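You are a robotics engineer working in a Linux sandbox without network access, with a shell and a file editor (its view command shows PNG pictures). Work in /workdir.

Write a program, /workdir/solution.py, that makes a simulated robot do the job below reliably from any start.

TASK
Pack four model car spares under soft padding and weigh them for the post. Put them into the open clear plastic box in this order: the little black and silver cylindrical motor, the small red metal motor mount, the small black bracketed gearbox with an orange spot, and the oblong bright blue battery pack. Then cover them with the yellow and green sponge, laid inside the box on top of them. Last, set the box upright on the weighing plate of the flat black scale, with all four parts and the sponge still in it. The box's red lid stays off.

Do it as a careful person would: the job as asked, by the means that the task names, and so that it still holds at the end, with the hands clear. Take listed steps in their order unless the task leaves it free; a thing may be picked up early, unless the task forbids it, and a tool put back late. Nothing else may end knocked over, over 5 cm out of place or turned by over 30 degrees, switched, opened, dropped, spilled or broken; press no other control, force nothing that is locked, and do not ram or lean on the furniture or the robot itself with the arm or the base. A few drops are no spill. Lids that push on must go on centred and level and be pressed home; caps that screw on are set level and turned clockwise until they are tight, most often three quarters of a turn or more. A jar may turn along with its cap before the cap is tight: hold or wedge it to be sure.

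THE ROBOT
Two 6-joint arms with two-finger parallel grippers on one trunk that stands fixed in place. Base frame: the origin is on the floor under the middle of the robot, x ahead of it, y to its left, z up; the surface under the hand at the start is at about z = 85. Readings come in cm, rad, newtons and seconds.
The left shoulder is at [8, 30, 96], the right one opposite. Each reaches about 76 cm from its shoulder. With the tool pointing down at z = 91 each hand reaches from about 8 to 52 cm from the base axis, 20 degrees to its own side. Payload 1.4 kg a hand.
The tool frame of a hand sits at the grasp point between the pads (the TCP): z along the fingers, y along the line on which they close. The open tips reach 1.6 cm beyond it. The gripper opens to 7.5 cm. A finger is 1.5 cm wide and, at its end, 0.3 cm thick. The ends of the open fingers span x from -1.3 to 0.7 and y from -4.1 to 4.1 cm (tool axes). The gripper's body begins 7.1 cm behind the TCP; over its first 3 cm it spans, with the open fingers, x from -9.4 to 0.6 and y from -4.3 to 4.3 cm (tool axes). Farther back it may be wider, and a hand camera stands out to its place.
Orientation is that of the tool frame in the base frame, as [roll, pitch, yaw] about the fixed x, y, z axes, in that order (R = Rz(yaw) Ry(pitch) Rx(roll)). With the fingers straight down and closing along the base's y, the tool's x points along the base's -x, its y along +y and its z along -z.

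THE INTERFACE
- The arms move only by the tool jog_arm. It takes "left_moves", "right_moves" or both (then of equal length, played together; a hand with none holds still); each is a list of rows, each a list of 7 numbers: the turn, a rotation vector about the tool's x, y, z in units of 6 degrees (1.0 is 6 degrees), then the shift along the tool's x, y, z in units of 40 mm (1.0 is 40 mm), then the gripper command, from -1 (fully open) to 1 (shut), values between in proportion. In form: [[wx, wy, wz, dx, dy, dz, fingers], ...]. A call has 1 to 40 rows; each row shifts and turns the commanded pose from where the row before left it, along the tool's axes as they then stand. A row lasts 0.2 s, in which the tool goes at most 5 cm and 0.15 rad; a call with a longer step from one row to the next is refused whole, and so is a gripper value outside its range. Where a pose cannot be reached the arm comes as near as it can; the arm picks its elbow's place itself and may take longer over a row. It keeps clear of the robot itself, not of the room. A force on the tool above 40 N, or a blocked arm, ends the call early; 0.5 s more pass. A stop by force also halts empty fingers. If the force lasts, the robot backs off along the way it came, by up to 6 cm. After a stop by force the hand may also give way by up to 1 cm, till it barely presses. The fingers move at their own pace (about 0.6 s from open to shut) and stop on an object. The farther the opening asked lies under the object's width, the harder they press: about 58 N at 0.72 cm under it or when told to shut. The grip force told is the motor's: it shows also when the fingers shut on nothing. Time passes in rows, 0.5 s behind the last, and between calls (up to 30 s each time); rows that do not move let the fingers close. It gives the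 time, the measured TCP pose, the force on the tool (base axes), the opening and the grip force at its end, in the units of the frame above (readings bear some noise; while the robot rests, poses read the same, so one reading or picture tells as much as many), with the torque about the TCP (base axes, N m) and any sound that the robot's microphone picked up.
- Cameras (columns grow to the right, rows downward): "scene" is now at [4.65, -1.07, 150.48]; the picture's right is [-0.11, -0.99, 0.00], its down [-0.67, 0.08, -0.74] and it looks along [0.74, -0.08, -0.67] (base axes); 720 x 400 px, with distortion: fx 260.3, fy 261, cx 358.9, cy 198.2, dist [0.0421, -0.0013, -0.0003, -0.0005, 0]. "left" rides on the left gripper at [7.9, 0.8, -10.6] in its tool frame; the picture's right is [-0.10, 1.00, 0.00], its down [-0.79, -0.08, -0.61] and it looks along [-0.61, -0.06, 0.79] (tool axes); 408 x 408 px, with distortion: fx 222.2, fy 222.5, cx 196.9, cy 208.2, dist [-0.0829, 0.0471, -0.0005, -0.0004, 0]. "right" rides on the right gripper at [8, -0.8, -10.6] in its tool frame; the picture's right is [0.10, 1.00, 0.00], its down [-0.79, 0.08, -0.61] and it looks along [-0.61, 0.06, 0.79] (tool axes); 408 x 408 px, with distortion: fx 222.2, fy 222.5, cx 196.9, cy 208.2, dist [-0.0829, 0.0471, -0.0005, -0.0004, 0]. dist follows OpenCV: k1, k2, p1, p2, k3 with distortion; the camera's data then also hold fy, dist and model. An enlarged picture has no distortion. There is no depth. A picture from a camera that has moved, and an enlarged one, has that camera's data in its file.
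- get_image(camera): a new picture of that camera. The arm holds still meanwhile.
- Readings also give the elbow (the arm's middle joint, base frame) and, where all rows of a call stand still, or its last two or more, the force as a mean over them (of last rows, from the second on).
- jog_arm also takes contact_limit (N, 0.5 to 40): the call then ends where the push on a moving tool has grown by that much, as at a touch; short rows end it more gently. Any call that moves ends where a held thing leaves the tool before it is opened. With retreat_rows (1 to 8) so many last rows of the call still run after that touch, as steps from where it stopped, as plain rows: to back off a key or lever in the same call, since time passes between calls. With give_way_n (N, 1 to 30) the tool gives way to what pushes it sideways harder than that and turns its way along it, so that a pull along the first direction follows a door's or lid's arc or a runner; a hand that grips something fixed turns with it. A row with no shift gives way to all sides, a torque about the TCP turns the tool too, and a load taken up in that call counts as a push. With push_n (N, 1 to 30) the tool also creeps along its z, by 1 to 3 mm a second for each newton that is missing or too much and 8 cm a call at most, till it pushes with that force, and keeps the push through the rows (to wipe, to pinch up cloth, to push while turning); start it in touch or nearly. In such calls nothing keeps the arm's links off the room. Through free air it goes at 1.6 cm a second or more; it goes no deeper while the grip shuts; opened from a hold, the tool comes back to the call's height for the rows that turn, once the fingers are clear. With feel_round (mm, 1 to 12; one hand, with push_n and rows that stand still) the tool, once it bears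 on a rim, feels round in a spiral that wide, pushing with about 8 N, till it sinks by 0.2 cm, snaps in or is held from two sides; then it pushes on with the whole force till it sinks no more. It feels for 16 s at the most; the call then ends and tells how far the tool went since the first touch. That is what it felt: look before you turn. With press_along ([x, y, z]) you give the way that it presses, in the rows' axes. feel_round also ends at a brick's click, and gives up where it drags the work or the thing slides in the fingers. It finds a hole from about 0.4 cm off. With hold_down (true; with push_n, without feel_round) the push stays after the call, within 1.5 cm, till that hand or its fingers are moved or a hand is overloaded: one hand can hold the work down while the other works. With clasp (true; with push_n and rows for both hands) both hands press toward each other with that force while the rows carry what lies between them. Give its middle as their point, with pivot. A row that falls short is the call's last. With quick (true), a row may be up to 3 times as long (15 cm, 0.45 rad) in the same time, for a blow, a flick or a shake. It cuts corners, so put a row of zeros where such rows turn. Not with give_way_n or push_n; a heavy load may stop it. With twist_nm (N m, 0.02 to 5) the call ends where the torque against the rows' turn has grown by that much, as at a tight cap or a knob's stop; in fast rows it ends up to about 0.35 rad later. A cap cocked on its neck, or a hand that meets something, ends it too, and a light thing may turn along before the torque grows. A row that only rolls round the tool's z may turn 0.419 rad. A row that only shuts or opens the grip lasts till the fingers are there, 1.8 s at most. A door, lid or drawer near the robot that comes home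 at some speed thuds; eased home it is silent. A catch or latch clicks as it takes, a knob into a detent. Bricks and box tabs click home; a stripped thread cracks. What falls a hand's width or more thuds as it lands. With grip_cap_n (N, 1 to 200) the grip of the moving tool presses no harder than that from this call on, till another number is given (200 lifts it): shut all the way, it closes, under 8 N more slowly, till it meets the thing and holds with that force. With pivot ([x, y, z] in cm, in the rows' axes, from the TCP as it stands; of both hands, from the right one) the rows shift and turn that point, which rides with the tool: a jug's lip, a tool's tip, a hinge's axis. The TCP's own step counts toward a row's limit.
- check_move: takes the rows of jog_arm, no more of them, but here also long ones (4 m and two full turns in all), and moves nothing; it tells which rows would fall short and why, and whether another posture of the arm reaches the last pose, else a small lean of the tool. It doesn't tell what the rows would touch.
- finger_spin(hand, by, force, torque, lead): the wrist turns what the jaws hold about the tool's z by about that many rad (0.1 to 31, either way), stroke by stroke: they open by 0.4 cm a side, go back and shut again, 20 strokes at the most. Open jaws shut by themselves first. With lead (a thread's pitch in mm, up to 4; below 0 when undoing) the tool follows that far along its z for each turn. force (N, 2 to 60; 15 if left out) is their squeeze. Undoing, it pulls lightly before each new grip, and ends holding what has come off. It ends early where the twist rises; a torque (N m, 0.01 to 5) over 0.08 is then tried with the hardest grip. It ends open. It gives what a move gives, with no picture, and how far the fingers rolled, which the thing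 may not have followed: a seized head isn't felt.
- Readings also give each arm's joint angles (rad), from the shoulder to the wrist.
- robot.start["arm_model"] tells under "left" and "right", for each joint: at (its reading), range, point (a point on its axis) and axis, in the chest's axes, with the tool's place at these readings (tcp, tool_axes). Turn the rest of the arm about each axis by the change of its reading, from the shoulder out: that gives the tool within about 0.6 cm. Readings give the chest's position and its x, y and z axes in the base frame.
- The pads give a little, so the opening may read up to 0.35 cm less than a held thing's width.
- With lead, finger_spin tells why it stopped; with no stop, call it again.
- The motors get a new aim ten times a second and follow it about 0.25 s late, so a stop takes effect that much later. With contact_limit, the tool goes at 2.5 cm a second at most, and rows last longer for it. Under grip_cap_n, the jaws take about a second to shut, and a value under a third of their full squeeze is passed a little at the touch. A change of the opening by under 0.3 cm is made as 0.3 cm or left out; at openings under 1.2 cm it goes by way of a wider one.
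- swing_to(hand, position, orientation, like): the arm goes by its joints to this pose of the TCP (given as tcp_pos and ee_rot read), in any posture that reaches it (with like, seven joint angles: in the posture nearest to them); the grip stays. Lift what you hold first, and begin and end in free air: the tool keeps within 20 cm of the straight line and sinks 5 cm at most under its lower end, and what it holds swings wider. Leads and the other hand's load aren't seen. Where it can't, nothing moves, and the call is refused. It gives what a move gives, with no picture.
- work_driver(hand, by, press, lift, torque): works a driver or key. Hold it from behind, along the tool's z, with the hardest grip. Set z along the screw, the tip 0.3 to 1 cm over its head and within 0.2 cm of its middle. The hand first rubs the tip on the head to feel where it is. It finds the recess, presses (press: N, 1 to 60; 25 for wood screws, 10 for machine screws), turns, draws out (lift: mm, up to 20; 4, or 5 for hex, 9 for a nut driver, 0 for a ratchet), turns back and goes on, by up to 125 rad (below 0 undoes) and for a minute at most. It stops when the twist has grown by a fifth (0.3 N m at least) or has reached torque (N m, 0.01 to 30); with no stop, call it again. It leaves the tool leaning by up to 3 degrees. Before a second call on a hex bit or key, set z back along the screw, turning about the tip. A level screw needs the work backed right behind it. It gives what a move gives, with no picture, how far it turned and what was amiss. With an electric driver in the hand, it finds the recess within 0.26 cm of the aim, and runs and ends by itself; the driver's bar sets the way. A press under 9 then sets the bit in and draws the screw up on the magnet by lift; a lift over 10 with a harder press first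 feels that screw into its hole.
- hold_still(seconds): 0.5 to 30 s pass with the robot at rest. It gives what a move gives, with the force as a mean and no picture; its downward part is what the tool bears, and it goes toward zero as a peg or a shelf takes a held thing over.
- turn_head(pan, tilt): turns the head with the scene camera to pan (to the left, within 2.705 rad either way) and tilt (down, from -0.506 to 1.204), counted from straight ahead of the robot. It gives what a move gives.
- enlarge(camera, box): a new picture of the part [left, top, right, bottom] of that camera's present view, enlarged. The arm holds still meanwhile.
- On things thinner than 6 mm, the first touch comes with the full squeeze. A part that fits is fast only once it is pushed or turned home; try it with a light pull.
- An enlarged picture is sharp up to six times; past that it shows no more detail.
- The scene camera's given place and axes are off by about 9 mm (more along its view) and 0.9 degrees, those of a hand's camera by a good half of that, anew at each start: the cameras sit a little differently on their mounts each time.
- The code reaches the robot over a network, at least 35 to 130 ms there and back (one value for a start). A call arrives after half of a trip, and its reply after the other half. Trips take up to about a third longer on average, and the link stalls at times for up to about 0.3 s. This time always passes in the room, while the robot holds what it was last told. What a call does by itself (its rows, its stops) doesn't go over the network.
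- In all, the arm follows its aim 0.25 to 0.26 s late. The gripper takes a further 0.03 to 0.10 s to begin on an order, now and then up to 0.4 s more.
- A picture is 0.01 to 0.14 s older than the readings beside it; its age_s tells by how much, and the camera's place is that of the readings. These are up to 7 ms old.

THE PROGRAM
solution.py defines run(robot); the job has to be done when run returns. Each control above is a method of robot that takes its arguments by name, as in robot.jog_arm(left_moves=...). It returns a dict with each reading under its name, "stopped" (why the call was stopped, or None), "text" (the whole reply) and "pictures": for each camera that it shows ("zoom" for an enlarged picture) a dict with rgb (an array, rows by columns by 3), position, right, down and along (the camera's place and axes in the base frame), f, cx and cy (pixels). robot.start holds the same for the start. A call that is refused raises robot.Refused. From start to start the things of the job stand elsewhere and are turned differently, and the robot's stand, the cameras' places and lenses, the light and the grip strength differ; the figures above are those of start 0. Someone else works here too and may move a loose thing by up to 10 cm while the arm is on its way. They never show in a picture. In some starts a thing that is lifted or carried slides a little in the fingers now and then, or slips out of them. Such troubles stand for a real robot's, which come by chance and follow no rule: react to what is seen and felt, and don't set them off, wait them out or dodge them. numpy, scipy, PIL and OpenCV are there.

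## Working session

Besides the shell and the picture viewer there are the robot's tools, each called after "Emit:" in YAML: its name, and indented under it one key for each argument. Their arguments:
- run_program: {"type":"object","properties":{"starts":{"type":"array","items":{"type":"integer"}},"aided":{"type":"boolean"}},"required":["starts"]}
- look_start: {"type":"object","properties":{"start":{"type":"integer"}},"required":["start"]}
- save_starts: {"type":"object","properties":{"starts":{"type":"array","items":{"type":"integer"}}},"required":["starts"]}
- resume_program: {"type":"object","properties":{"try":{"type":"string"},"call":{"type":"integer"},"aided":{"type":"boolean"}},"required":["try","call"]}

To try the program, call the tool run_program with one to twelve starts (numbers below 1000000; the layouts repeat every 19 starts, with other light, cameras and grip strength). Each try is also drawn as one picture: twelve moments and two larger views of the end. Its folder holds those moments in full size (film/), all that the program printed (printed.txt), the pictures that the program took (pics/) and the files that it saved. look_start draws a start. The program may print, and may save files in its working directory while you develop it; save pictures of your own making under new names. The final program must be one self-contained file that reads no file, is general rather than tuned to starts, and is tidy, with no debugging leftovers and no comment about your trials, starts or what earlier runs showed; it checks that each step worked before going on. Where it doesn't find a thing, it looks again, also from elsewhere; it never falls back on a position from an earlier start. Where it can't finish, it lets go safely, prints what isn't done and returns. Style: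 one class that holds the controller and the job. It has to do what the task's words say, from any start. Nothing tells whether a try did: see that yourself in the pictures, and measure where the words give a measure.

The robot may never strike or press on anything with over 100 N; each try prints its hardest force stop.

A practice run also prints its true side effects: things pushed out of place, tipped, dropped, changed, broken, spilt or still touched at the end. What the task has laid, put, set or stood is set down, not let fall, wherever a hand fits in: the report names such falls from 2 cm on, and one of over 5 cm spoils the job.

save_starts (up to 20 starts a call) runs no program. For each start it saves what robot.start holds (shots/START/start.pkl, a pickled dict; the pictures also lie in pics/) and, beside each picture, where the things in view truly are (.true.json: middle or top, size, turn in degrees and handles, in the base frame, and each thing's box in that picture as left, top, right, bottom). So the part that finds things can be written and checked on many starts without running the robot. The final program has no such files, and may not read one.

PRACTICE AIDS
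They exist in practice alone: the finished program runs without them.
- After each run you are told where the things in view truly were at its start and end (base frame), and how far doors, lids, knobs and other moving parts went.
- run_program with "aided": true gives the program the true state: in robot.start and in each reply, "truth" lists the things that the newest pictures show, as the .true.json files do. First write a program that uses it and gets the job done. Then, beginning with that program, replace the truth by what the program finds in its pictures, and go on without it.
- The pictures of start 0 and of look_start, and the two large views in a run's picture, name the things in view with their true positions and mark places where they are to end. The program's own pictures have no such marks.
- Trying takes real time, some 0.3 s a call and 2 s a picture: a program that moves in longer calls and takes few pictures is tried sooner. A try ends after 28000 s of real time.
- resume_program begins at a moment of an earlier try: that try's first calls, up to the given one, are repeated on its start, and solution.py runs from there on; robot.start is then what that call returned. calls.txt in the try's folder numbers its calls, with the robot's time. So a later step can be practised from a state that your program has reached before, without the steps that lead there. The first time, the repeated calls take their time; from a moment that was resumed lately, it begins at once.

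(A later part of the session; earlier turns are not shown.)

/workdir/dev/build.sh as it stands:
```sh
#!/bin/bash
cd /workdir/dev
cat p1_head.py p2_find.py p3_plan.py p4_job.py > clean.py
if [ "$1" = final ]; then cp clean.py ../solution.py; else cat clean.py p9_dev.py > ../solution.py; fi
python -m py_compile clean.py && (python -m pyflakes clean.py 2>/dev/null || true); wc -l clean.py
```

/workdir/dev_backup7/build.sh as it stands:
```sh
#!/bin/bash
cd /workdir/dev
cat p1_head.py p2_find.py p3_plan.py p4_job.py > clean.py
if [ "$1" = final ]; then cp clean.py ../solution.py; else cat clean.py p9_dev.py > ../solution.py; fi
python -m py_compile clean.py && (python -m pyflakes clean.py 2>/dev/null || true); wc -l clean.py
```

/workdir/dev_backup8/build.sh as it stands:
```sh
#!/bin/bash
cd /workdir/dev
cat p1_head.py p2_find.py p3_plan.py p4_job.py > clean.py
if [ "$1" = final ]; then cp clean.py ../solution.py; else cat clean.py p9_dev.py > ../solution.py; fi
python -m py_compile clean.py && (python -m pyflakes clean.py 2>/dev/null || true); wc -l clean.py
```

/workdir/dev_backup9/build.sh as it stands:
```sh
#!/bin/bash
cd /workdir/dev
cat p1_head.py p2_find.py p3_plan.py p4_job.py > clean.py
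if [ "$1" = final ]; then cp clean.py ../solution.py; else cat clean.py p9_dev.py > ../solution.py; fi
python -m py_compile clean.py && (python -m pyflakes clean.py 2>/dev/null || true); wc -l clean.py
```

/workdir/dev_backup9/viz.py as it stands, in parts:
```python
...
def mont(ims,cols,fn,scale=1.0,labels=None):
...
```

Emit:
run_program:
  starts: [3007]
  aided: true

```text
start 3007: the program ran to its end; ended at 349 s after 209 calls; force stops 0; side effects: none; picture: runs/042_start3007/film.png
truly, at the start (base frame, cm): brushless motor middle [40.2, 18.0, 85.8], turned 135.0 degrees; food box middle [45.0, -5.0, 88.0], turned -90.0 degrees; motor mount middle [49.1, 12.8, 85.5], turned -2.0 degrees; small bracketed gearbox middle [64.9, 19.0, 85.6], turned -3.0 degrees; small battery pack middle [46.2, 8.0, 85.5], turned -156.0 degrees; sponge middle [52.8, -29.3, 86.6]; scale pan top [59.2, -5.0, 86.8], turned 90.0 degrees; scale middle [61.0, -5.0, 85.9], turned 90.0 degrees; scale tare button middle [69.6, 0.5, 86.9], slid to -0.0 (shut 0.0, open 0.2); front right wheel middle [73.1, -58.0, 96.6], turned to -0.0 degrees (shut 0.0, open 360.0)
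truly, at the end (base frame, cm): brushless motor middle [60.0, -1.5, 88.0], turned 88.0 degrees; food box middle [59.6, -4.7, 89.8], turned -91.0 degrees; motor mount middle [61.7, -4.7, 87.7], turned 88.0 degrees; small bracketed gearbox middle [58.9, -4.2, 87.8], turned -7.0 degrees; small battery pack middle [59.3, -6.8, 87.7], turned 167.0 degrees; sponge middle [59.6, -4.5, 90.2]; scale pan top [59.2, -5.0, 86.8], turned 90.0 degrees
truly, parts that move: scale tare button slides from 0 (shut) to 2 (open) mm: -0 at the start, -0 to -0 on the way, -0 at the end; front right wheel turns from 0 (shut) to 360 (open) degrees: -0 at the start, -0 to -0 on the way, -0 at the end; front left wheel turns from 0 (shut) to 360 (open) degrees: -0 at the start, -0 to -0 on the way, -0 at the end; battery strap turns from 0 (shut) to 180 (open) degrees: 180 at the start, 180 to 180 on the way, 180 at the end; radio power switch slides from 0 (shut) to 10 (open) mm: 0 at the start, 0 to 0 on the way, 0 at the end; throttle stick turns from 0 (shut) to 25 (open) degrees: 0 at the start, 0 to 0 on the way, 0 at the end; steering stick turns from 0 (shut) to 25 (open) degrees: -0 at the start, -0 to -0 on the way, -0 at the end
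```

```bash
cd /workdir/dev; grep -A1 "survey" ../runs/042_start3007/dev.log | cut -c1-330 | head -4; cat endpics.py; python endpics.py 040_start3002 040_start3003 040_start3011 040_start3012 040_start3016
```

```text
  36.7   survey box:(45.20,-5.25,85.0 y-90 s0.77) scale:(61.18,-5.29,85.0 y0 s0.99) sponge:(52.85,-29.60,85.0 y54 s0.95) battery:(46.66,7.83,85.0 y25 s0.96 sh0.27) mount:(49.45,12.70,85.0 y-2 s0.81 sh0.00) gearbox:(65.51,18.68,85.0 y-12 s0.77 sh0.02) motor:(40.69,17.97,85.0 y135 s0.83 sh0.22) 
        truth mot(40.20,18.00,85.80 y135) mou(49.10,12.80,85.50 y-2) gea(64.90,19.00,85.60 y-3) bat(46.20,8.00,85.50 y-156) spo(52.80,-29.30,86.60 y0) box(45.00,-5.00,88.00 y-90) sca(61.00,-5.00,85.90 y90)
--
  82.2   survey box:(45.20,-5.25,85.0 y-90 s0.76) scale:(61.18,-5.29,85.0 y0 s0.99) sponge:(52.85,-29.60,85.0 y54 s0.95) battery:(46.66,7.83,85.0 y25 s0.96 sh0.27) mount:(49.45,12.70,85.0 y-2 s0.81 sh0.00) gearbox:(65.51,18.68,85.0 y-12 s0.77 sh0.02) 
"""montage: for each run, the last three head views of the work area (unaided runs), cropped round the box."""
import sys,glob,json,os,cv2,numpy as np
rows=[]
for run in sys.argv[1:]:
    d=glob.glob(f'/workdir/runs/*{run}')[-1]
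    fs=sorted(glob.glob(d+'/pics/*.png'))
    z=[f for f in fs if 'zoom' in f]
    n=[int(os.path.basename(f)[:3]) for f in z]
    pairs=[z[i] for i in range(len(z)-1) if n[i+1]==n[i]+1 and n[i]>45]
    pairs2=[z[i+1] for i in range(len(z)-1) if n[i+1]==n[i]+1 and n[i]>45]
    sel=pairs2[-3:]+pairs[-1:]
    ims=[]
    for f in sel:
        im=cv2.imread(f); s=min(320/im.shape[1],180/im.shape[0]); im=cv2.resize(im,None,fx=s,fy=s,interpolation=cv2.INTER_AREA)
        c=np.zeros((180,320,3),np.uint8); c[:im.shape[0],:im.shape[1]]=im[:180,:320]
        cv2.putText(c,run+' '+os.path.basename(f),(4,14),0,0.45,(0,255,255),1); ims.append(c)
    rows.append(np.hstack(ims))
cv2.imwrite('/tmp/a.png',np.vstack(rows))
```

View /tmp/a.png

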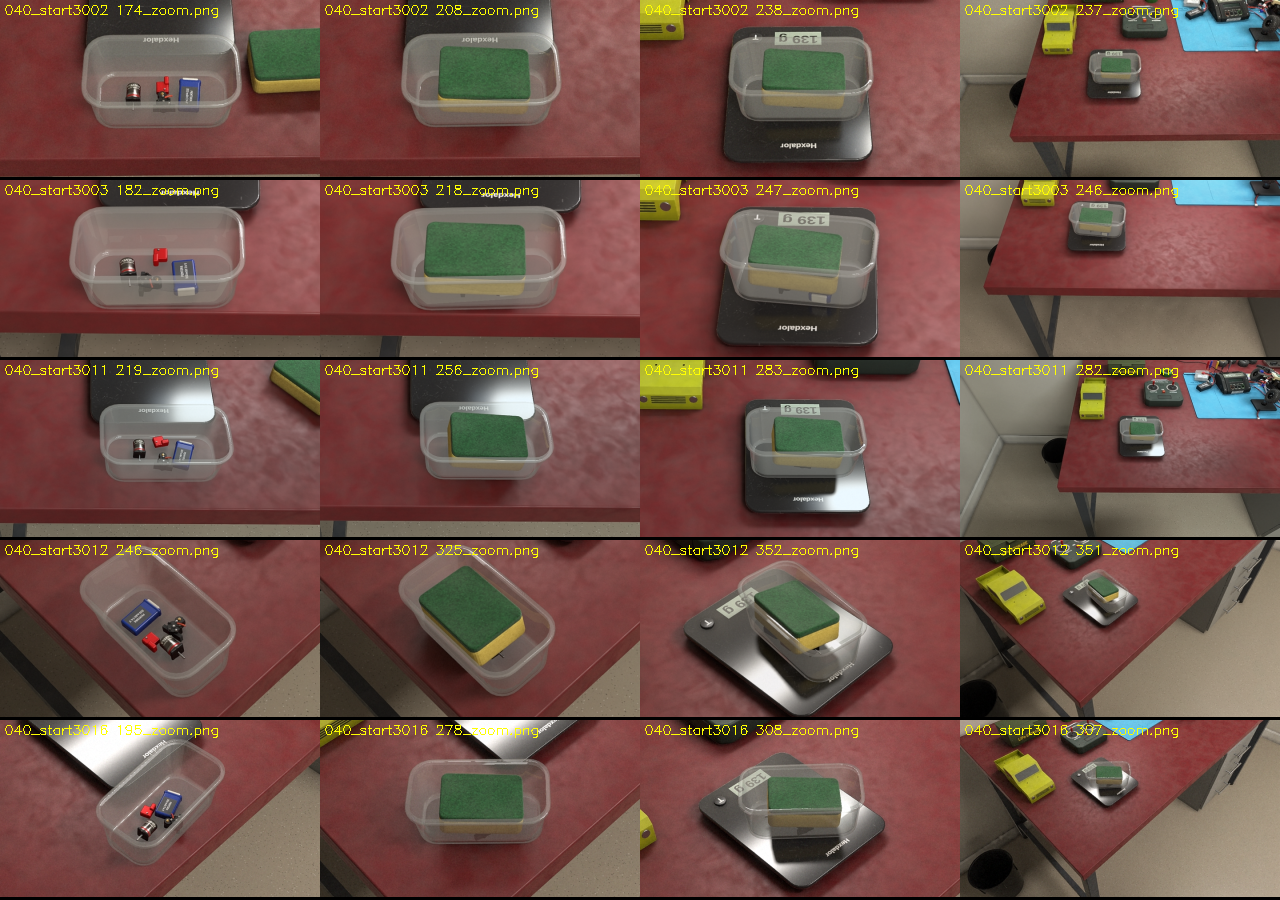

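```bash
cd /workdir/dev && ./build.sh final && cp ../solution.py ../solution_D.py
```

```text
1609 clean.py
```

Emit:
run_program:
  starts: [3013,3014,3015,3017,3018,3019,3020,3021,3022,3026,3031,3035]

```text
start 3013: the program ran to its end; ended at 347 s after 204 calls; force stops 0; side effects: none; picture: runs/043_start3013/film.png
truly, at the start (base frame, cm): brushless motor middle [41.3, 14.1, 85.8], turned 180.0 degrees; food box middle [45.0, -5.0, 88.0], turned -90.0 degrees; motor mount middle [49.0, 17.7, 85.5], turned 33.0 degrees; small bracketed gearbox middle [68.0, 17.2, 85.6], turned 1.0 degrees; small battery pack middle [47.1, 12.4, 85.5], turned -22.0 degrees; sponge middle [51.3, -29.2, 86.6]; scale pan top [59.2, -5.0, 86.8], turned 90.0 degrees; scale middle [61.0, -5.0, 85.9], turned 90.0 degrees; scale tare button middle [69.6, 0.5, 86.9], slid to -0.0 (shut 0.0, open 0.2); front right wheel middle [73.1, -58.0, 96.6], turned to -0.0 degrees (shut 0.0, open 360.0); light kit lead middle [74.3, -58.5, 85.9], turned -90.0 degrees
truly, at the end (base frame, cm): brushless motor middle [59.6, -1.4, 88.0], turned -79.0 degrees; food box middle [59.2, -5.0, 89.8], turned -89.0 degrees; motor mount middle [61.0, -4.3, 87.7], turned 72.0 degrees; small bracketed gearbox middle [59.4, -4.2, 87.8], turned -18.0 degrees; small battery pack middle [59.7, -6.7, 87.7], turned -9.0 degrees; sponge middle [59.1, -4.3, 90.1]; scale pan top [59.2, -5.0, 86.8], turned 90.0 degrees
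truly, parts that move: scale tare button slides from 0 (shut) to 2 (open) mm: -0 at the start, -0 to -0 on the way, -0 at the end; front right wheel turns from 0 (shut) to 360 (open) degrees: -0 at the start, -0 to -0 on the way, -0 at the end; throttle stick turns from 0 (shut) to 25 (open) degrees: 0 at the start, 0 to 0 on the way, 0 at the end; radio power switch slides from 0 (shut) to 10 (open) mm: 0 at the start, 0 to 0 on the way, 0 at the end; front left wheel turns from 0 (shut) to 360 (open) degrees: -0 at the start, -0 to -0 on the way, -0 at the end; battery strap turns from 0 (shut) to 180 (open) degrees: 180 at the start, 180 to 180 on the way, 180 at the end; steering tie rod turns from 0 (shut) to 30 (open) degrees: -0 at the start, -0 to -0 on the way, -0 at the end; steering stick turns from 0 (shut) to 25 (open) degrees: -0 at the start, -0 to -0 on the way, -0 at the end

start 3014: the program ran to its end; ended at 373 s after 212 calls; force stops 0; side effects: none; picture: runs/043_start3014/film.png
truly, at the start (base frame, cm): brushless motor middle [48.3, 22.8, 85.8], turned -52.0 degrees; food box middle [45.0, -5.0, 88.0], turned -90.0 degrees; motor mount middle [42.4, 15.9, 85.5], turned -90.0 degrees; small bracketed gearbox middle [56.0, 21.8, 85.6], turned -77.0 degrees; small battery pack middle [42.8, 22.3, 85.5], turned -126.0 degrees; sponge middle [50.9, -28.2, 86.6]; scale pan top [59.2, -5.0, 86.8], turned 90.0 degrees; scale middle [61.0, -5.0, 85.9], turned 90.0 degrees; scale tare button middle [69.6, 0.5, 86.9], slid to -0.0 (shut 0.0, open 0.2); front right wheel middle [73.1, -58.0, 96.6], turned to -0.0 degrees (shut 0.0, open 360.0); light kit lead middle [74.3, -58.5, 85.9], turned -90.0 degrees
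truly, at the end (base frame, cm): brushless motor middle [59.2, -1.9, 88.0], turned -78.0 degrees; food box middle [58.8, -4.9, 89.8], turned -90.0 degrees; motor mount middle [60.7, -4.8, 87.7], turned -79.0 degrees; small bracketed gearbox middle [57.8, -3.9, 87.8], turned -98.0 degrees; small battery pack middle [58.8, -6.8, 87.7], turned 157.0 degrees; sponge middle [58.9, -4.9, 90.1]; scale pan top [59.2, -5.0, 86.8], turned 90.0 degrees
truly, parts that move: scale tare button slides from 0 (shut) to 2 (open) mm: -0 at the start, -0 to -0 on the way, -0 at the end; front right wheel turns from 0 (shut) to 360 (open) degrees: -0 at the start, -0 to -0 on the way, -0 at the end; throttle stick turns from 0 (shut) to 25 (open) degrees: 0 at the start, 0 to 0 on the way, 0 at the end; radio power switch slides from 0 (shut) to 10 (open) mm: 0 at the start, 0 to 0 on the way, 0 at the end; battery strap turns from 0 (shut) to 180 (open) degrees: 180 at the start, 180 to 180 on the way, 180 at the end; front left wheel turns from 0 (shut) to 360 (open) degrees: -0 at the start, -0 to -0 on the way, -0 at the end; steering tie rod turns from 0 (shut) to 30 (open) degrees: -0 at the start, -0 to -0 on the way, -0 at the end; steering servo arm turns from 0 (shut) to 30 (open) degrees: 0 at the start, 0 to 0 on the way, 0 at the end

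start 3015: the program ran to its end; ended at 401 s after 231 calls; force stops 0; side effects: none; picture: runs/043_start3015/film.png
truly, at the start (base frame, cm): brushless motor middle [44.8, 23.9, 85.8], turned -103.0 degrees; food box middle [42.7, -10.8, 88.0], turned -93.0 degrees; motor mount middle [58.1, 19.7, 85.5], turned 138.0 degrees; small bracketed gearbox middle [65.7, 20.3, 85.6], turned 31.0 degrees; small battery pack middle [49.3, 14.3, 85.5], turned -32.0 degrees; sponge middle [46.6, -26.8, 86.6]; scale pan top [59.2, -5.0, 86.8], turned 90.0 degrees; scale middle [61.0, -5.0, 85.9], turned 90.0 degrees; scale tare button middle [69.6, 0.5, 86.9], slid to -0.0 (shut 0.0, open 0.2); front right wheel middle [73.1, -58.0, 96.6], turned to -0.0 degrees (shut 0.0, open 360.0); light kit lead middle [74.3, -58.5, 85.9], turned -90.0 degrees
truly, at the end (base frame, cm): brushless motor middle [59.7, -1.3, 88.0], turned -91.0 degrees; food box middle [59.3, -4.7, 89.8], turned -90.0 degrees; motor mount middle [61.4, -4.7, 87.7], turned 91.0 degrees; small bracketed gearbox middle [58.4, -4.4, 87.8], turned -5.0 degrees; small battery pack middle [59.4, -7.4, 87.7], turned -7.0 degrees; sponge middle [59.2, -4.5, 90.1]; scale pan top [59.2, -5.0, 86.8], turned 90.0 degrees
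truly, parts that move: scale tare button slides from 0 (shut) to 2 (open) mm: -0 at the start, -0 to -0 on the way, -0 at the end; front right wheel turns from 0 (shut) to 360 (open) degrees: -0 at the start, -0 to -0 on the way, -0 at the end; throttle stick turns from 0 (shut) to 25 (open) degrees: 0 at the start, 0 to 0 on the way, 0 at the end; radio power switch slides from 0 (shut) to 10 (open) mm: 0 at the start, 0 to 0 on the way, 0 at the end; battery strap turns from 0 (shut) to 180 (open) degrees: 180 at the start, 180 to 180 on the way, 180 at the end; steering stick turns from 0 (shut) to 25 (open) degrees: -0 at the start, -0 to -0 on the way, -0 at the end; charger mode key slides from 0 (shut) to 1 (open) mm: -0 at the start, -0 to -0 on the way, -0 at the end; front left wheel turns from 0 (shut) to 360 (open) degrees: -0 at the start, -0 to -0 on the way, -0 at the end

start 3017: the program ran to its end; ended at 385 s after 223 calls; force stops 0; side effects: none; picture: runs/043_start3017/film.png
truly, at the start (base frame, cm): brushless motor middle [45.4, 19.0, 85.8], turned -7.0 degrees; food box middle [45.0, -5.0, 88.0], turned -90.0 degrees; motor mount middle [52.9, 7.5, 85.5], turned -45.0 degrees; small bracketed gearbox middle [47.1, 11.4, 85.6], turned 54.0 degrees; small battery pack middle [61.3, 20.5, 85.5], turned -165.0 degrees; sponge middle [56.4, -29.2, 86.6]; scale pan top [59.2, -5.0, 86.8], turned 90.0 degrees; scale middle [61.0, -5.0, 85.9], turned 90.0 degrees; scale tare button middle [69.6, 0.5, 86.9], slid to -0.0 (shut 0.0, open 0.2); front right wheel middle [73.1, -58.0, 96.6], turned to -0.0 degrees (shut 0.0, open 360.0)
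truly, at the end (base frame, cm): brushless motor middle [59.8, -0.8, 88.0], turned 101.0 degrees; food box middle [59.2, -4.1, 89.8], turned -90.0 degrees; motor mount middle [61.1, -3.8, 87.7], turned 0.0 degrees; small bracketed gearbox middle [58.2, -3.2, 87.8], turned 105.0 degrees; small battery pack middle [58.9, -6.0, 87.7], turned 174.0 degrees; sponge middle [59.4, -3.3, 90.2]; scale pan top [59.2, -5.0, 86.8], turned 90.0 degrees
truly, parts that move: scale tare button slides from 0 (shut) to 2 (open) mm: -0 at the start, -0 to -0 on the way, -0 at the end; front right wheel turns from 0 (shut) to 360 (open) degrees: -0 at the start, -0 to -0 on the way, -0 at the end; throttle stick turns from 0 (shut) to 25 (open) degrees: 0 at the start, 0 to 0 on the way, 0 at the end; radio power switch slides from 0 (shut) to 10 (open) mm: 0 at the start, 0 to 0 on the way, 0 at the end; front left wheel turns from 0 (shut) to 360 (open) degrees: -0 at the start, -0 to -0 on the way, -0 at the end; battery strap turns from 0 (shut) to 180 (open) degrees: 180 at the start, 180 to 180 on the way, 180 at the end; steering tie rod turns from 0 (shut) to 30 (open) degrees: -0 at the start, -0 to -0 on the way, -0 at the end; left steering knuckle turns from 0 (shut) to 28 (open) degrees: 0 at the start, 0 to 0 on the way, 0 at the end

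start 3018: the program ran to its end; ended at 361 s after 215 calls; force stops 0; side effects: none; picture: runs/043_start3018/film.png
truly, at the start (base frame, cm): brushless motor middle [48.8, 12.0, 85.8], turned -67.0 degrees; food box middle [42.5, -10.7, 88.0], turned -81.0 degrees; motor mount middle [53.5, 1.1, 85.5], turned -20.0 degrees; small bracketed gearbox middle [55.3, 9.0, 85.6], turned 105.0 degrees; small battery pack middle [40.0, 10.4, 85.5], turned -92.0 degrees; sponge middle [57.9, -34.0, 86.6]; scale pan top [59.2, -10.0, 86.8], turned 90.0 degrees; scale middle [61.0, -10.0, 85.9], turned 90.0 degrees; scale tare button middle [69.6, -4.5, 86.9], slid to -0.0 (shut 0.0, open 0.2)
truly, at the end (base frame, cm): brushless motor middle [60.2, -6.3, 88.0], turned -91.0 degrees; food box middle [59.2, -9.7, 89.8], turned -90.0 degrees; motor mount middle [61.2, -9.3, 87.7], turned -89.0 degrees; small bracketed gearbox middle [58.6, -9.4, 87.8], turned 87.0 degrees; sponge middle [59.2, -9.6, 90.1]; scale pan top [59.2, -10.0, 86.8], turned 90.0 degrees
truly, parts that move: scale tare button slides from 0 (shut) to 2 (open) mm: -0 at the start, -0 to -0 on the way, -0 at the end; throttle stick turns from 0 (shut) to 25 (open) degrees: 0 at the start, 0 to 0 on the way, 0 at the end; front right wheel turns from 0 (shut) to 360 (open) degrees: -0 at the start, -0 to -0 on the way, -0 at the end; front left wheel turns from 0 (shut) to 360 (open) degrees: -0 at the start, -0 to -0 on the way, -0 at the end; battery strap turns from 0 (shut) to 180 (open) degrees: 180 at the start, 180 to 180 on the way, 180 at the end; radio power switch slides from 0 (shut) to 10 (open) mm: 0 at the start, 0 to 0 on the way, 0 at the end; steering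 stick turns from 0 (shut) to 25 (open) degrees: -0 at the start, -0 to -0 on the way, -0 at the end

start 3019: the program ran to its end; ended at 349 s after 203 calls; force stops 0; side effects: none; picture: runs/043_start3019/film.png
truly, at the start (base frame, cm): brushless motor middle [46.4, 8.4, 85.8], turned -74.0 degrees; food box middle [43.5, -6.7, 88.0], turned 90.0 degrees; motor mount middle [53.2, 6.7, 85.5], turned 178.0 degrees; small bracketed gearbox middle [63.1, 12.4, 85.6], turned 101.0 degrees; small battery pack middle [41.9, 16.9, 85.5], turned -99.0 degrees; sponge middle [52.3, -27.2, 86.6]; scale pan top [59.2, -5.0, 86.8], turned 90.0 degrees; scale middle [61.0, -5.0, 85.9], turned 90.0 degrees; scale tare button middle [69.6, 0.5, 86.9], slid to -0.0 (shut 0.0, open 0.2); front right wheel middle [73.1, -58.0, 96.6], turned to -0.0 degrees (shut 0.0, open 360.0); light kit lead middle [74.3, -58.5, 85.9], turned -90.0 degrees
truly, at the end (base frame, cm): brushless motor middle [58.8, -1.4, 88.0], turned -78.0 degrees; food box middle [59.0, -4.6, 89.8], turned 90.0 degrees; motor mount middle [60.8, -4.6, 87.7], turned -90.0 degrees; small bracketed gearbox middle [58.3, -3.5, 87.8], turned 90.0 degrees; small battery pack middle [59.3, -6.8, 87.7], turned -2.0 degrees; sponge middle [59.1, -4.4, 90.1]; scale pan top [59.2, -5.0, 86.8], turned 90.0 degrees
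truly, parts that move: scale tare button slides from 0 (shut) to 2 (open) mm: -0 at the start, -0 to -0 on the way, -0 at the end; front right wheel turns from 0 (shut) to 360 (open) degrees: -0 at the start, -0 to -0 on the way, -0 at the end; front left wheel turns from 0 (shut) to 360 (open) degrees: -0 at the start, -0 to -0 on the way, -0 at the end; battery strap turns from 0 (shut) to 180 (open) degrees: 180 at the start, 180 to 180 on the way, 180 at the end; radio power switch slides from 0 (shut) to 10 (open) mm: 0 at the start, 0 to 0 on the way, 0 at the end; steering stick turns from 0 (shut) to 25 (open) degrees: -0 at the start, -0 to -0 on the way, -0 at the end; throttle stick turns from 0 (shut) to 25 (open) degrees: 0 at the start, 0 to 0 on the way, 0 at the end

start 3020: the program ran to its end; ended at 346 s after 204 calls; force stops 0; side effects: none; picture: runs/043_start3020/film.png
truly, at the start (base frame, cm): brushless motor middle [44.9, 7.2, 85.8], turned -99.0 degrees; food box middle [45.0, -5.0, 88.0], turned -90.0 degrees; motor mount middle [39.9, 13.1, 85.5], turned -113.0 degrees; small bracketed gearbox middle [55.6, 19.1, 85.6], turned -6.0 degrees; small battery pack middle [64.0, 18.4, 85.5], turned -2.0 degrees; sponge middle [60.9, -21.1, 86.6]; scale pan top [59.2, -5.0, 86.8], turned 90.0 degrees; scale middle [61.0, -5.0, 85.9], turned 90.0 degrees; scale tare button middle [69.6, 0.5, 86.9], slid to -0.0 (shut 0.0, open 0.2); front right wheel middle [73.1, -58.0, 96.6], turned to -0.0 degrees (shut 0.0, open 360.0)
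truly, at the end (base frame, cm): brushless motor middle [59.4, -1.6, 88.0], turned -81.0 degrees; food box middle [59.0, -4.9, 89.8], turned -90.0 degrees; motor mount middle [60.7, -4.3, 87.7], turned -93.0 degrees; small bracketed gearbox middle [57.6, -4.8, 87.8], turned 2.0 degrees; small battery pack middle [59.3, -6.9, 87.7], turned -13.0 degrees; sponge middle [59.2, -4.3, 90.2]; scale pan top [59.2, -5.0, 86.8], turned 90.0 degrees
truly, parts that move: scale tare button slides from 0 (shut) to 2 (open) mm: -0 at the start, -0 to -0 on the way, -0 at the end; front right wheel turns from 0 (shut) to 360 (open) degrees: -0 at the start, -0 to -0 on the way, -0 at the end; radio power switch slides from 0 (shut) to 10 (open) mm: 0 at the start, 0 to 0 on the way, 0 at the end; steering stick turns from 0 (shut) to 25 (open) degrees: -0 at the start, -0 to -0 on the way, -0 at the end; battery strap turns from 0 (shut) to 180 (open) degrees: 180 at the start, 180 to 180 on the way, 180 at the end; front left wheel turns from 0 (shut) to 360 (open) degrees: -0 at the start, -0 to -0 on the way, -0 at the end; steering tie rod turns from 0 (shut) to 30 (open) degrees: -0 at the start, -0 to -0 on the way, -0 at the end; steering servo arm turns from 0 (shut) to 30 (open) degrees: 0 at the start, 0 to 0 on the way, 0 at the end

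start 3021: the program ran to its end; ended at 388 s after 202 calls; force stops 0; side effects: none; picture: runs/043_start3021/film.png
truly, at the start (base frame, cm): brushless motor middle [39.8, 16.2, 85.8], turned 22.0 degrees; food box middle [45.0, 0.0, 88.0], turned -90.0 degrees; motor mount middle [50.1, 17.5, 85.5], turned -106.0 degrees; small bracketed gearbox middle [66.3, 19.0, 85.6], turned -36.0 degrees; small battery pack middle [61.4, 25.8, 85.5], turned -133.0 degrees; sponge middle [49.2, -14.7, 86.6]; scale pan top [59.2, 0.0, 86.8], turned 90.0 degrees; scale middle [61.0, 0.0, 85.9], turned 90.0 degrees; scale tare button middle [69.6, 5.5, 86.9], slid to -0.0 (shut 0.0, open 0.2); front right wheel middle [73.1, -53.0, 96.6], turned to -0.0 degrees (shut 0.0, open 360.0)
truly, at the end (base frame, cm): food box middle [58.9, -0.4, 89.8], turned -91.0 degrees; small bracketed gearbox middle [57.9, -0.2, 87.8], turned 15.0 degrees; sponge middle [59.0, -0.2, 90.2]
truly, parts that move: scale tare button slides from 0 (shut) to 2 (open) mm: -0 at the start, -0 to -0 on the way, -0 at the end; front right wheel turns from 0 (shut) to 360 (open) degrees: -0 at the start, -0 to -0 on the way, -0 at the end; throttle stick turns from 0 (shut) to 25 (open) degrees: 0 at the start, 0 to 0 on the way, 0 at the end; radio power switch slides from 0 (shut) to 10 (open) mm: 0 at the start, 0 to 0 on the way, 0 at the end; steering stick turns from 0 (shut) to 25 (open) degrees: -0 at the start, -0 to -0 on the way, -0 at the end; front left wheel turns from 0 (shut) to 360 (open) degrees: -0 at the start, -0 to -0 on the way, -0 at the end; battery strap turns from 0 (shut) to 180 (open) degrees: 180 at the start, 180 to 180 on the way, 180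 at the end; steering tie rod turns from 0 (shut) to 30 (open) degrees: -0 at the start, -0 to -0 on the way, -0 at the end

start 3022: the program ran to its end; ended at 361 s after 201 calls; force stops 0; side effects: none; picture: runs/043_start3022/film.png
truly, at the start (base frame, cm): brushless motor middle [49.7, 31.8, 85.8], turned 88.0 degrees; food box middle [51.8, 6.4, 88.0], turned -89.0 degrees; motor mount middle [68.2, 17.6, 85.5], turned 68.0 degrees; small bracketed gearbox middle [62.7, 18.4, 85.6], turned -153.0 degrees; small battery pack middle [58.1, 31.3, 85.5], turned -63.0 degrees; sponge middle [59.7, -24.6, 86.6]; scale pan top [69.2, 5.0, 86.8], turned 90.0 degrees
truly, at the end (base frame, cm): brushless motor middle [69.2, 7.7, 88.0], turned 83.0 degrees; food box middle [68.8, 4.8, 89.8], turned -97.0 degrees; small bracketed gearbox middle [68.1, 5.8, 87.8], turned 170.0 degrees; small battery pack middle [68.0, 2.6, 87.7], turned -38.0 degrees; sponge middle [69.0, 4.4, 90.1]; scale pan top [69.2, 5.0, 86.8], turned 90.0 degrees
truly, parts that move: scale tare button slides from 0 (shut) to 2 (open) mm: -0 at the start, -0 to -0 on the way, -0 at the end; front right wheel turns from 0 (shut) to 360 (open) degrees: -0 at the start, -0 to -0 on the way, -0 at the end; front left wheel turns from 0 (shut) to 360 (open) degrees: -0 at the start, -0 to -0 on the way, -0 at the end; battery strap turns from 0 (shut) to 180 (open) degrees: 180 at the start, 180 to 180 on the way, 180 at the end; steering tie rod turns from 0 (shut) to 30 (open) degrees: -0 at the start, -0 to -0 on the way, -0 at the end; radio power switch slides from 0 (shut) to 10 (open) mm: 0 at the start, 0 to 0 on the way, 0 at the end; throttle stick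 turns from 0 (shut) to 25 (open) degrees: 0 at the start, 0 to 0 on the way, 0 at the end; steering stick turns from 0 (shut) to 25 (open) degrees: -0 at the start, -0 to -0 on the way, -0 at the end

start 3026: the program ran to its end; ended at 359 s after 213 calls; force stops 0; side effects: none; picture: runs/043_start3026/film.png
truly, at the start (base frame, cm): brushless motor middle [40.2, 18.0, 85.8], turned 135.0 degrees; food box middle [45.0, -5.0, 88.0], turned -90.0 degrees; motor mount middle [49.1, 12.8, 85.5], turned -2.0 degrees; small bracketed gearbox middle [64.9, 19.0, 85.6], turned -3.0 degrees; small battery pack middle [46.2, 8.0, 85.5], turned -156.0 degrees; sponge middle [52.8, -29.3, 86.6]; scale pan top [59.2, -5.0, 86.8], turned 90.0 degrees; scale middle [61.0, -5.0, 85.9], turned 90.0 degrees; scale tare button middle [69.6, 0.5, 86.9], slid to -0.0 (shut 0.0, open 0.2); front right wheel middle [73.1, -58.0, 96.6], turned to -0.0 degrees (shut 0.0, open 360.0)
truly, at the end (base frame, cm): brushless motor middle [59.6, -1.0, 88.0], turned 98.0 degrees; food box middle [59.2, -4.5, 89.8], turned -91.0 degrees; motor mount middle [61.6, -3.0, 87.7], turned 86.0 degrees; small bracketed gearbox middle [58.2, -3.4, 87.8], turned 30.0 degrees; small battery pack middle [59.9, -5.7, 87.7], turned -109.0 degrees; sponge middle [59.3, -3.5, 90.2]; scale pan top [59.2, -5.0, 86.8], turned 90.0 degrees
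truly, parts that move: scale tare button slides from 0 (shut) to 2 (open) mm: -0 at the start, -0 to -0 on the way, -0 at the end; front right wheel turns from 0 (shut) to 360 (open) degrees: -0 at the start, -0 to -0 on the way, -0 at the end; throttle stick turns from 0 (shut) to 25 (open) degrees: 0 at the start, 0 to 0 on the way, 0 at the end; radio power switch slides from 0 (shut) to 10 (open) mm: 0 at the start, 0 to 0 on the way, 0 at the end; battery strap turns from 0 (shut) to 180 (open) degrees: 180 at the start, 180 to 180 on the way, 180 at the end; front left wheel turns from 0 (shut) to 360 (open) degrees: -0 at the start, -0 to -0 on the way, -0 at the end; steering tie rod turns from 0 (shut) to 30 (open) degrees: -0 at the start, -0 to -0 on the way, -0 at the end; steering stick turns from 0 (shut) to 25 (open) degrees: -0 at the start, -0 to -0 on the way, -0 at the end

start 3031: the program ran to its end; ended at 509 s after 262 calls; force stops 0; side effects: none; picture: runs/043_start3031/film.png
truly, at the start (base frame, cm): brushless motor middle [39.8, 10.4, 85.8], turned 44.0 degrees; food box middle [51.7, -6.3, 88.0], turned -48.0 degrees; motor mount middle [59.8, 17.5, 85.5], turned 120.0 degrees; small bracketed gearbox middle [50.7, 7.8, 85.6], turned -45.0 degrees; small battery pack middle [51.6, 23.2, 85.5], turned 117.0 degrees; sponge middle [74.7, -18.0, 86.6]; scale pan top [66.6, 3.0, 86.8], turned 135.0 degrees; pickup body shell middle [69.6, 35.0, 88.8], turned -45.0 degrees; scale tare button middle [70.1, 14.2, 86.9], slid to -0.0 (shut 0.0, open 0.2); scale middle [67.9, 4.2, 85.9], turned 135.0 degrees
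truly, at the end (base frame, cm): brushless motor middle [62.1, 1.8, 88.0], turned 53.0 degrees; food box middle [65.4, 3.0, 89.8], turned 45.0 degrees; motor mount middle [64.2, 3.4, 87.7], turned 137.0 degrees; small battery pack middle [66.5, 5.2, 87.7], turned 137.0 degrees; sponge middle [65.8, 3.3, 90.1]; scale pan top [66.6, 3.0, 86.8], turned 135.0 degrees
truly, parts that move: scale tare button slides from 0 (shut) to 2 (open) mm: -0 at the start, -0 to -0 on the way, -0 at the end; throttle stick turns from 0 (shut) to 25 (open) degrees: 0 at the start, 0 to 0 on the way, 0 at the end; radio power switch slides from 0 (shut) to 10 (open) mm: 0 at the start, 0 to 0 on the way, 0 at the end; steering stick turns from 0 (shut) to 25 (open) degrees: -0 at the start, -0 to -0 on the way, -0 at the end; front right wheel turns from 0 (shut) to 360 (open) degrees: -0 at the start, -0 to -0 on the way, -0 at the end

start 3035: the program ran to its end; ended at 654 s after 303 calls; force stops 0; side effects: none; picture: runs/043_start3035/film.png
truly, at the start (base frame, cm): brushless motor middle [43.3, 12.7, 85.8], turned 22.0 degrees; food box middle [54.7, -9.1, 88.0], turned -53.0 degrees; motor mount middle [53.9, 22.7, 85.5], turned -35.0 degrees; small bracketed gearbox middle [47.1, 8.3, 85.6], turned 28.0 degrees; small battery pack middle [47.7, 16.3, 85.5], turned -166.0 degrees; sponge middle [76.7, -24.9, 86.6]; scale pan top [66.6, 3.0, 86.8], turned 135.0 degrees; pickup body shell middle [69.6, 35.0, 88.8], turned -45.0 degrees; scale tare button middle [70.1, 14.2, 86.9], slid to -0.0 (shut 0.0, open 0.2); scale middle [67.9, 4.2, 85.9], turned 135.0 degrees
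truly, at the end (base frame, cm): brushless motor middle [63.4, 2.0, 88.0], turned 109.0 degrees; food box middle [66.8, 3.0, 89.8], turned 25.0 degrees; motor mount middle [65.4, 3.5, 87.7], turned -55.0 degrees; sponge middle [66.5, 3.0, 90.1]
truly, parts that move: scale tare button slides from 0 (shut) to 2 (open) mm: -0 at the start, -0 to -0 on the way, -0 at the end; throttle stick turns from 0 (shut) to 25 (open) degrees: 0 at the start, 0 to 0 on the way, 0 at the end; radio power switch slides from 0 (shut) to 10 (open) mm: 0 at the start, 0 to 0 on the way, 0 at the end; front right wheel turns from 0 (shut) to 360 (open) degrees: -0 at the start, -0 to -0 on the way, -0 at the end; steering tie rod turns from 0 (shut) to 30 (open) degrees: -0 at the start, -0 to -0 on the way, -0 at the end; left steering knuckle turns from 0 (shut) to 28 (open) degrees: 0 at the start, 0 to 0 on the way, 0 at the end; front left wheel turns from 0 (shut) to 360 (open) degrees: -0 at the start, -0 to -0 on the way, -0 at the end; steering stick turns from 0 (shut) to 25 (open) degrees: -0 at the start, -0 to -0 on the way, -0 at the end
```

```bash
cd /workdir/dev; python endpics.py 043_start3018 043_start3021 043_start3022 043_start3026 043_start3031 043_start3035; cat ../runs/043_*/printed.txt
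```

```text
(no output)
```

View /tmp/a.png

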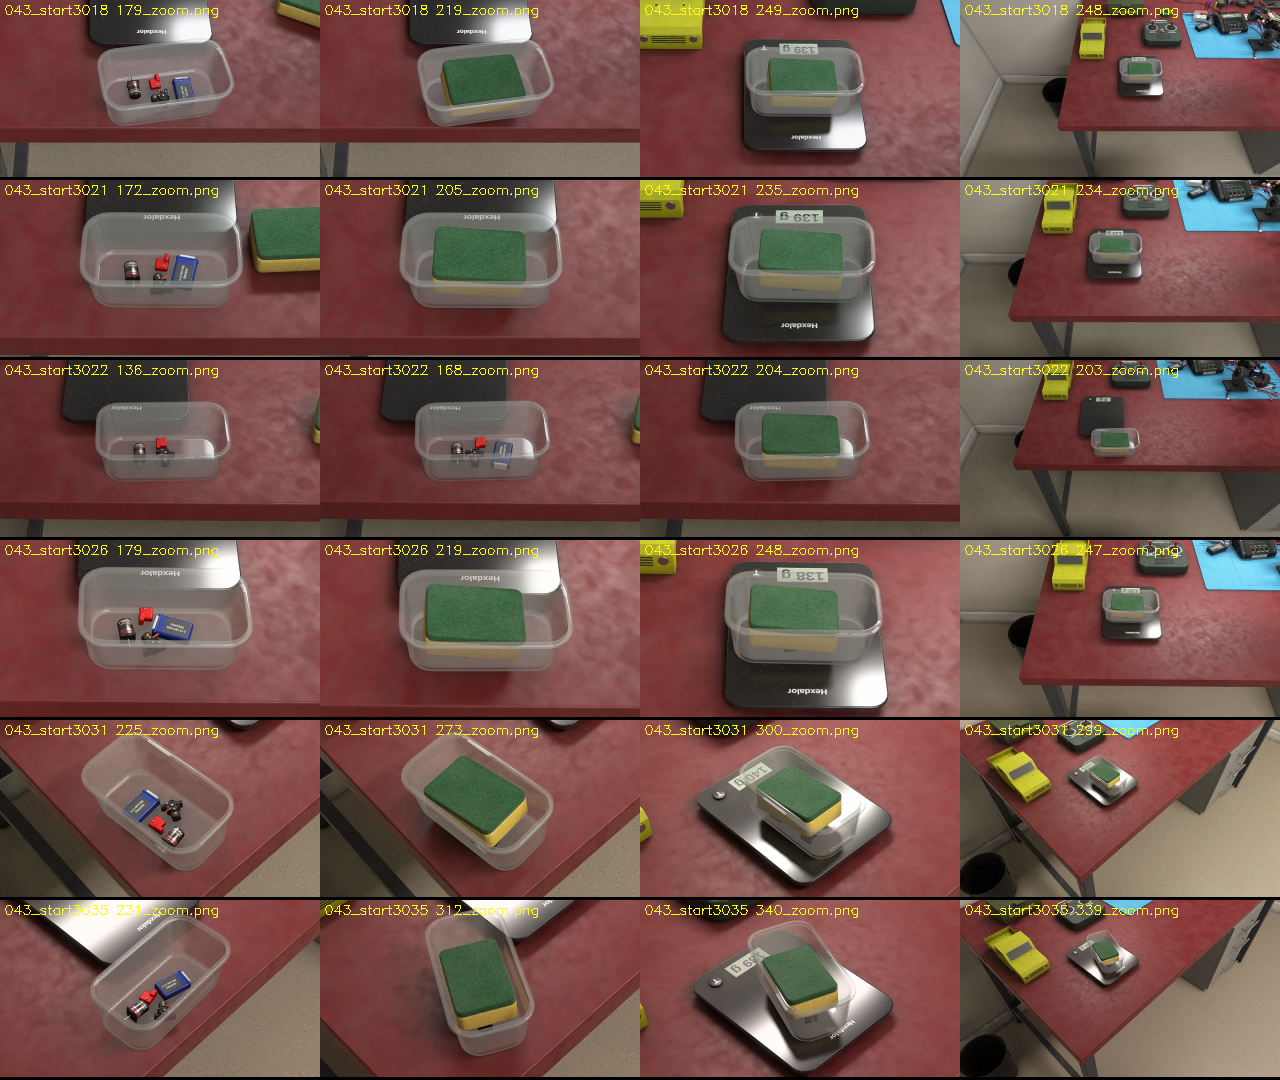

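```bash
cd /workdir/runs/043_start3022; tail -8 calls.txt; ls pics/*.png | tail -8; cat > /workdir/dev/lastpics.py <<'EOF'
import sys,glob,os,cv2,numpy as np
from viz import mont
fs=sorted(glob.glob(glob.glob(f'/workdir/runs/*{sys.argv[1]}')[-1]+'/pics/*.png'))[-int(sys.argv[2]):]
ims=[cv2.imread(f)[...,::-1] for f in fs]
ims=[cv2.resize(i,None,fx=400/i.shape[1],fy=400/i.shape[1],interpolation=cv2.INTER_AREA) for i in ims]
mont(ims,3,'/tmp/a.png',labels=[os.path.basename(f) for f in fs])
EOF
cd /workdir/dev; python lastpics.py 043_start3022 6
```

```text
194 348.1 s jog_arm
195 349.2 s jog_arm
196 350.4 s jog_arm
197 351.8 s jog_arm
198 353.6 s jog_arm
199 360.1 s jog_arm
200 360.2 s enlarge
201 361.2 s enlarge
pics/184_right.png
pics/203_zoom.png
pics/204_zoom.png
pics/208_left.png
pics/211_left.png
pics/223_zoom.png
pics/233_zoom.png
pics/235_zoom.png
```

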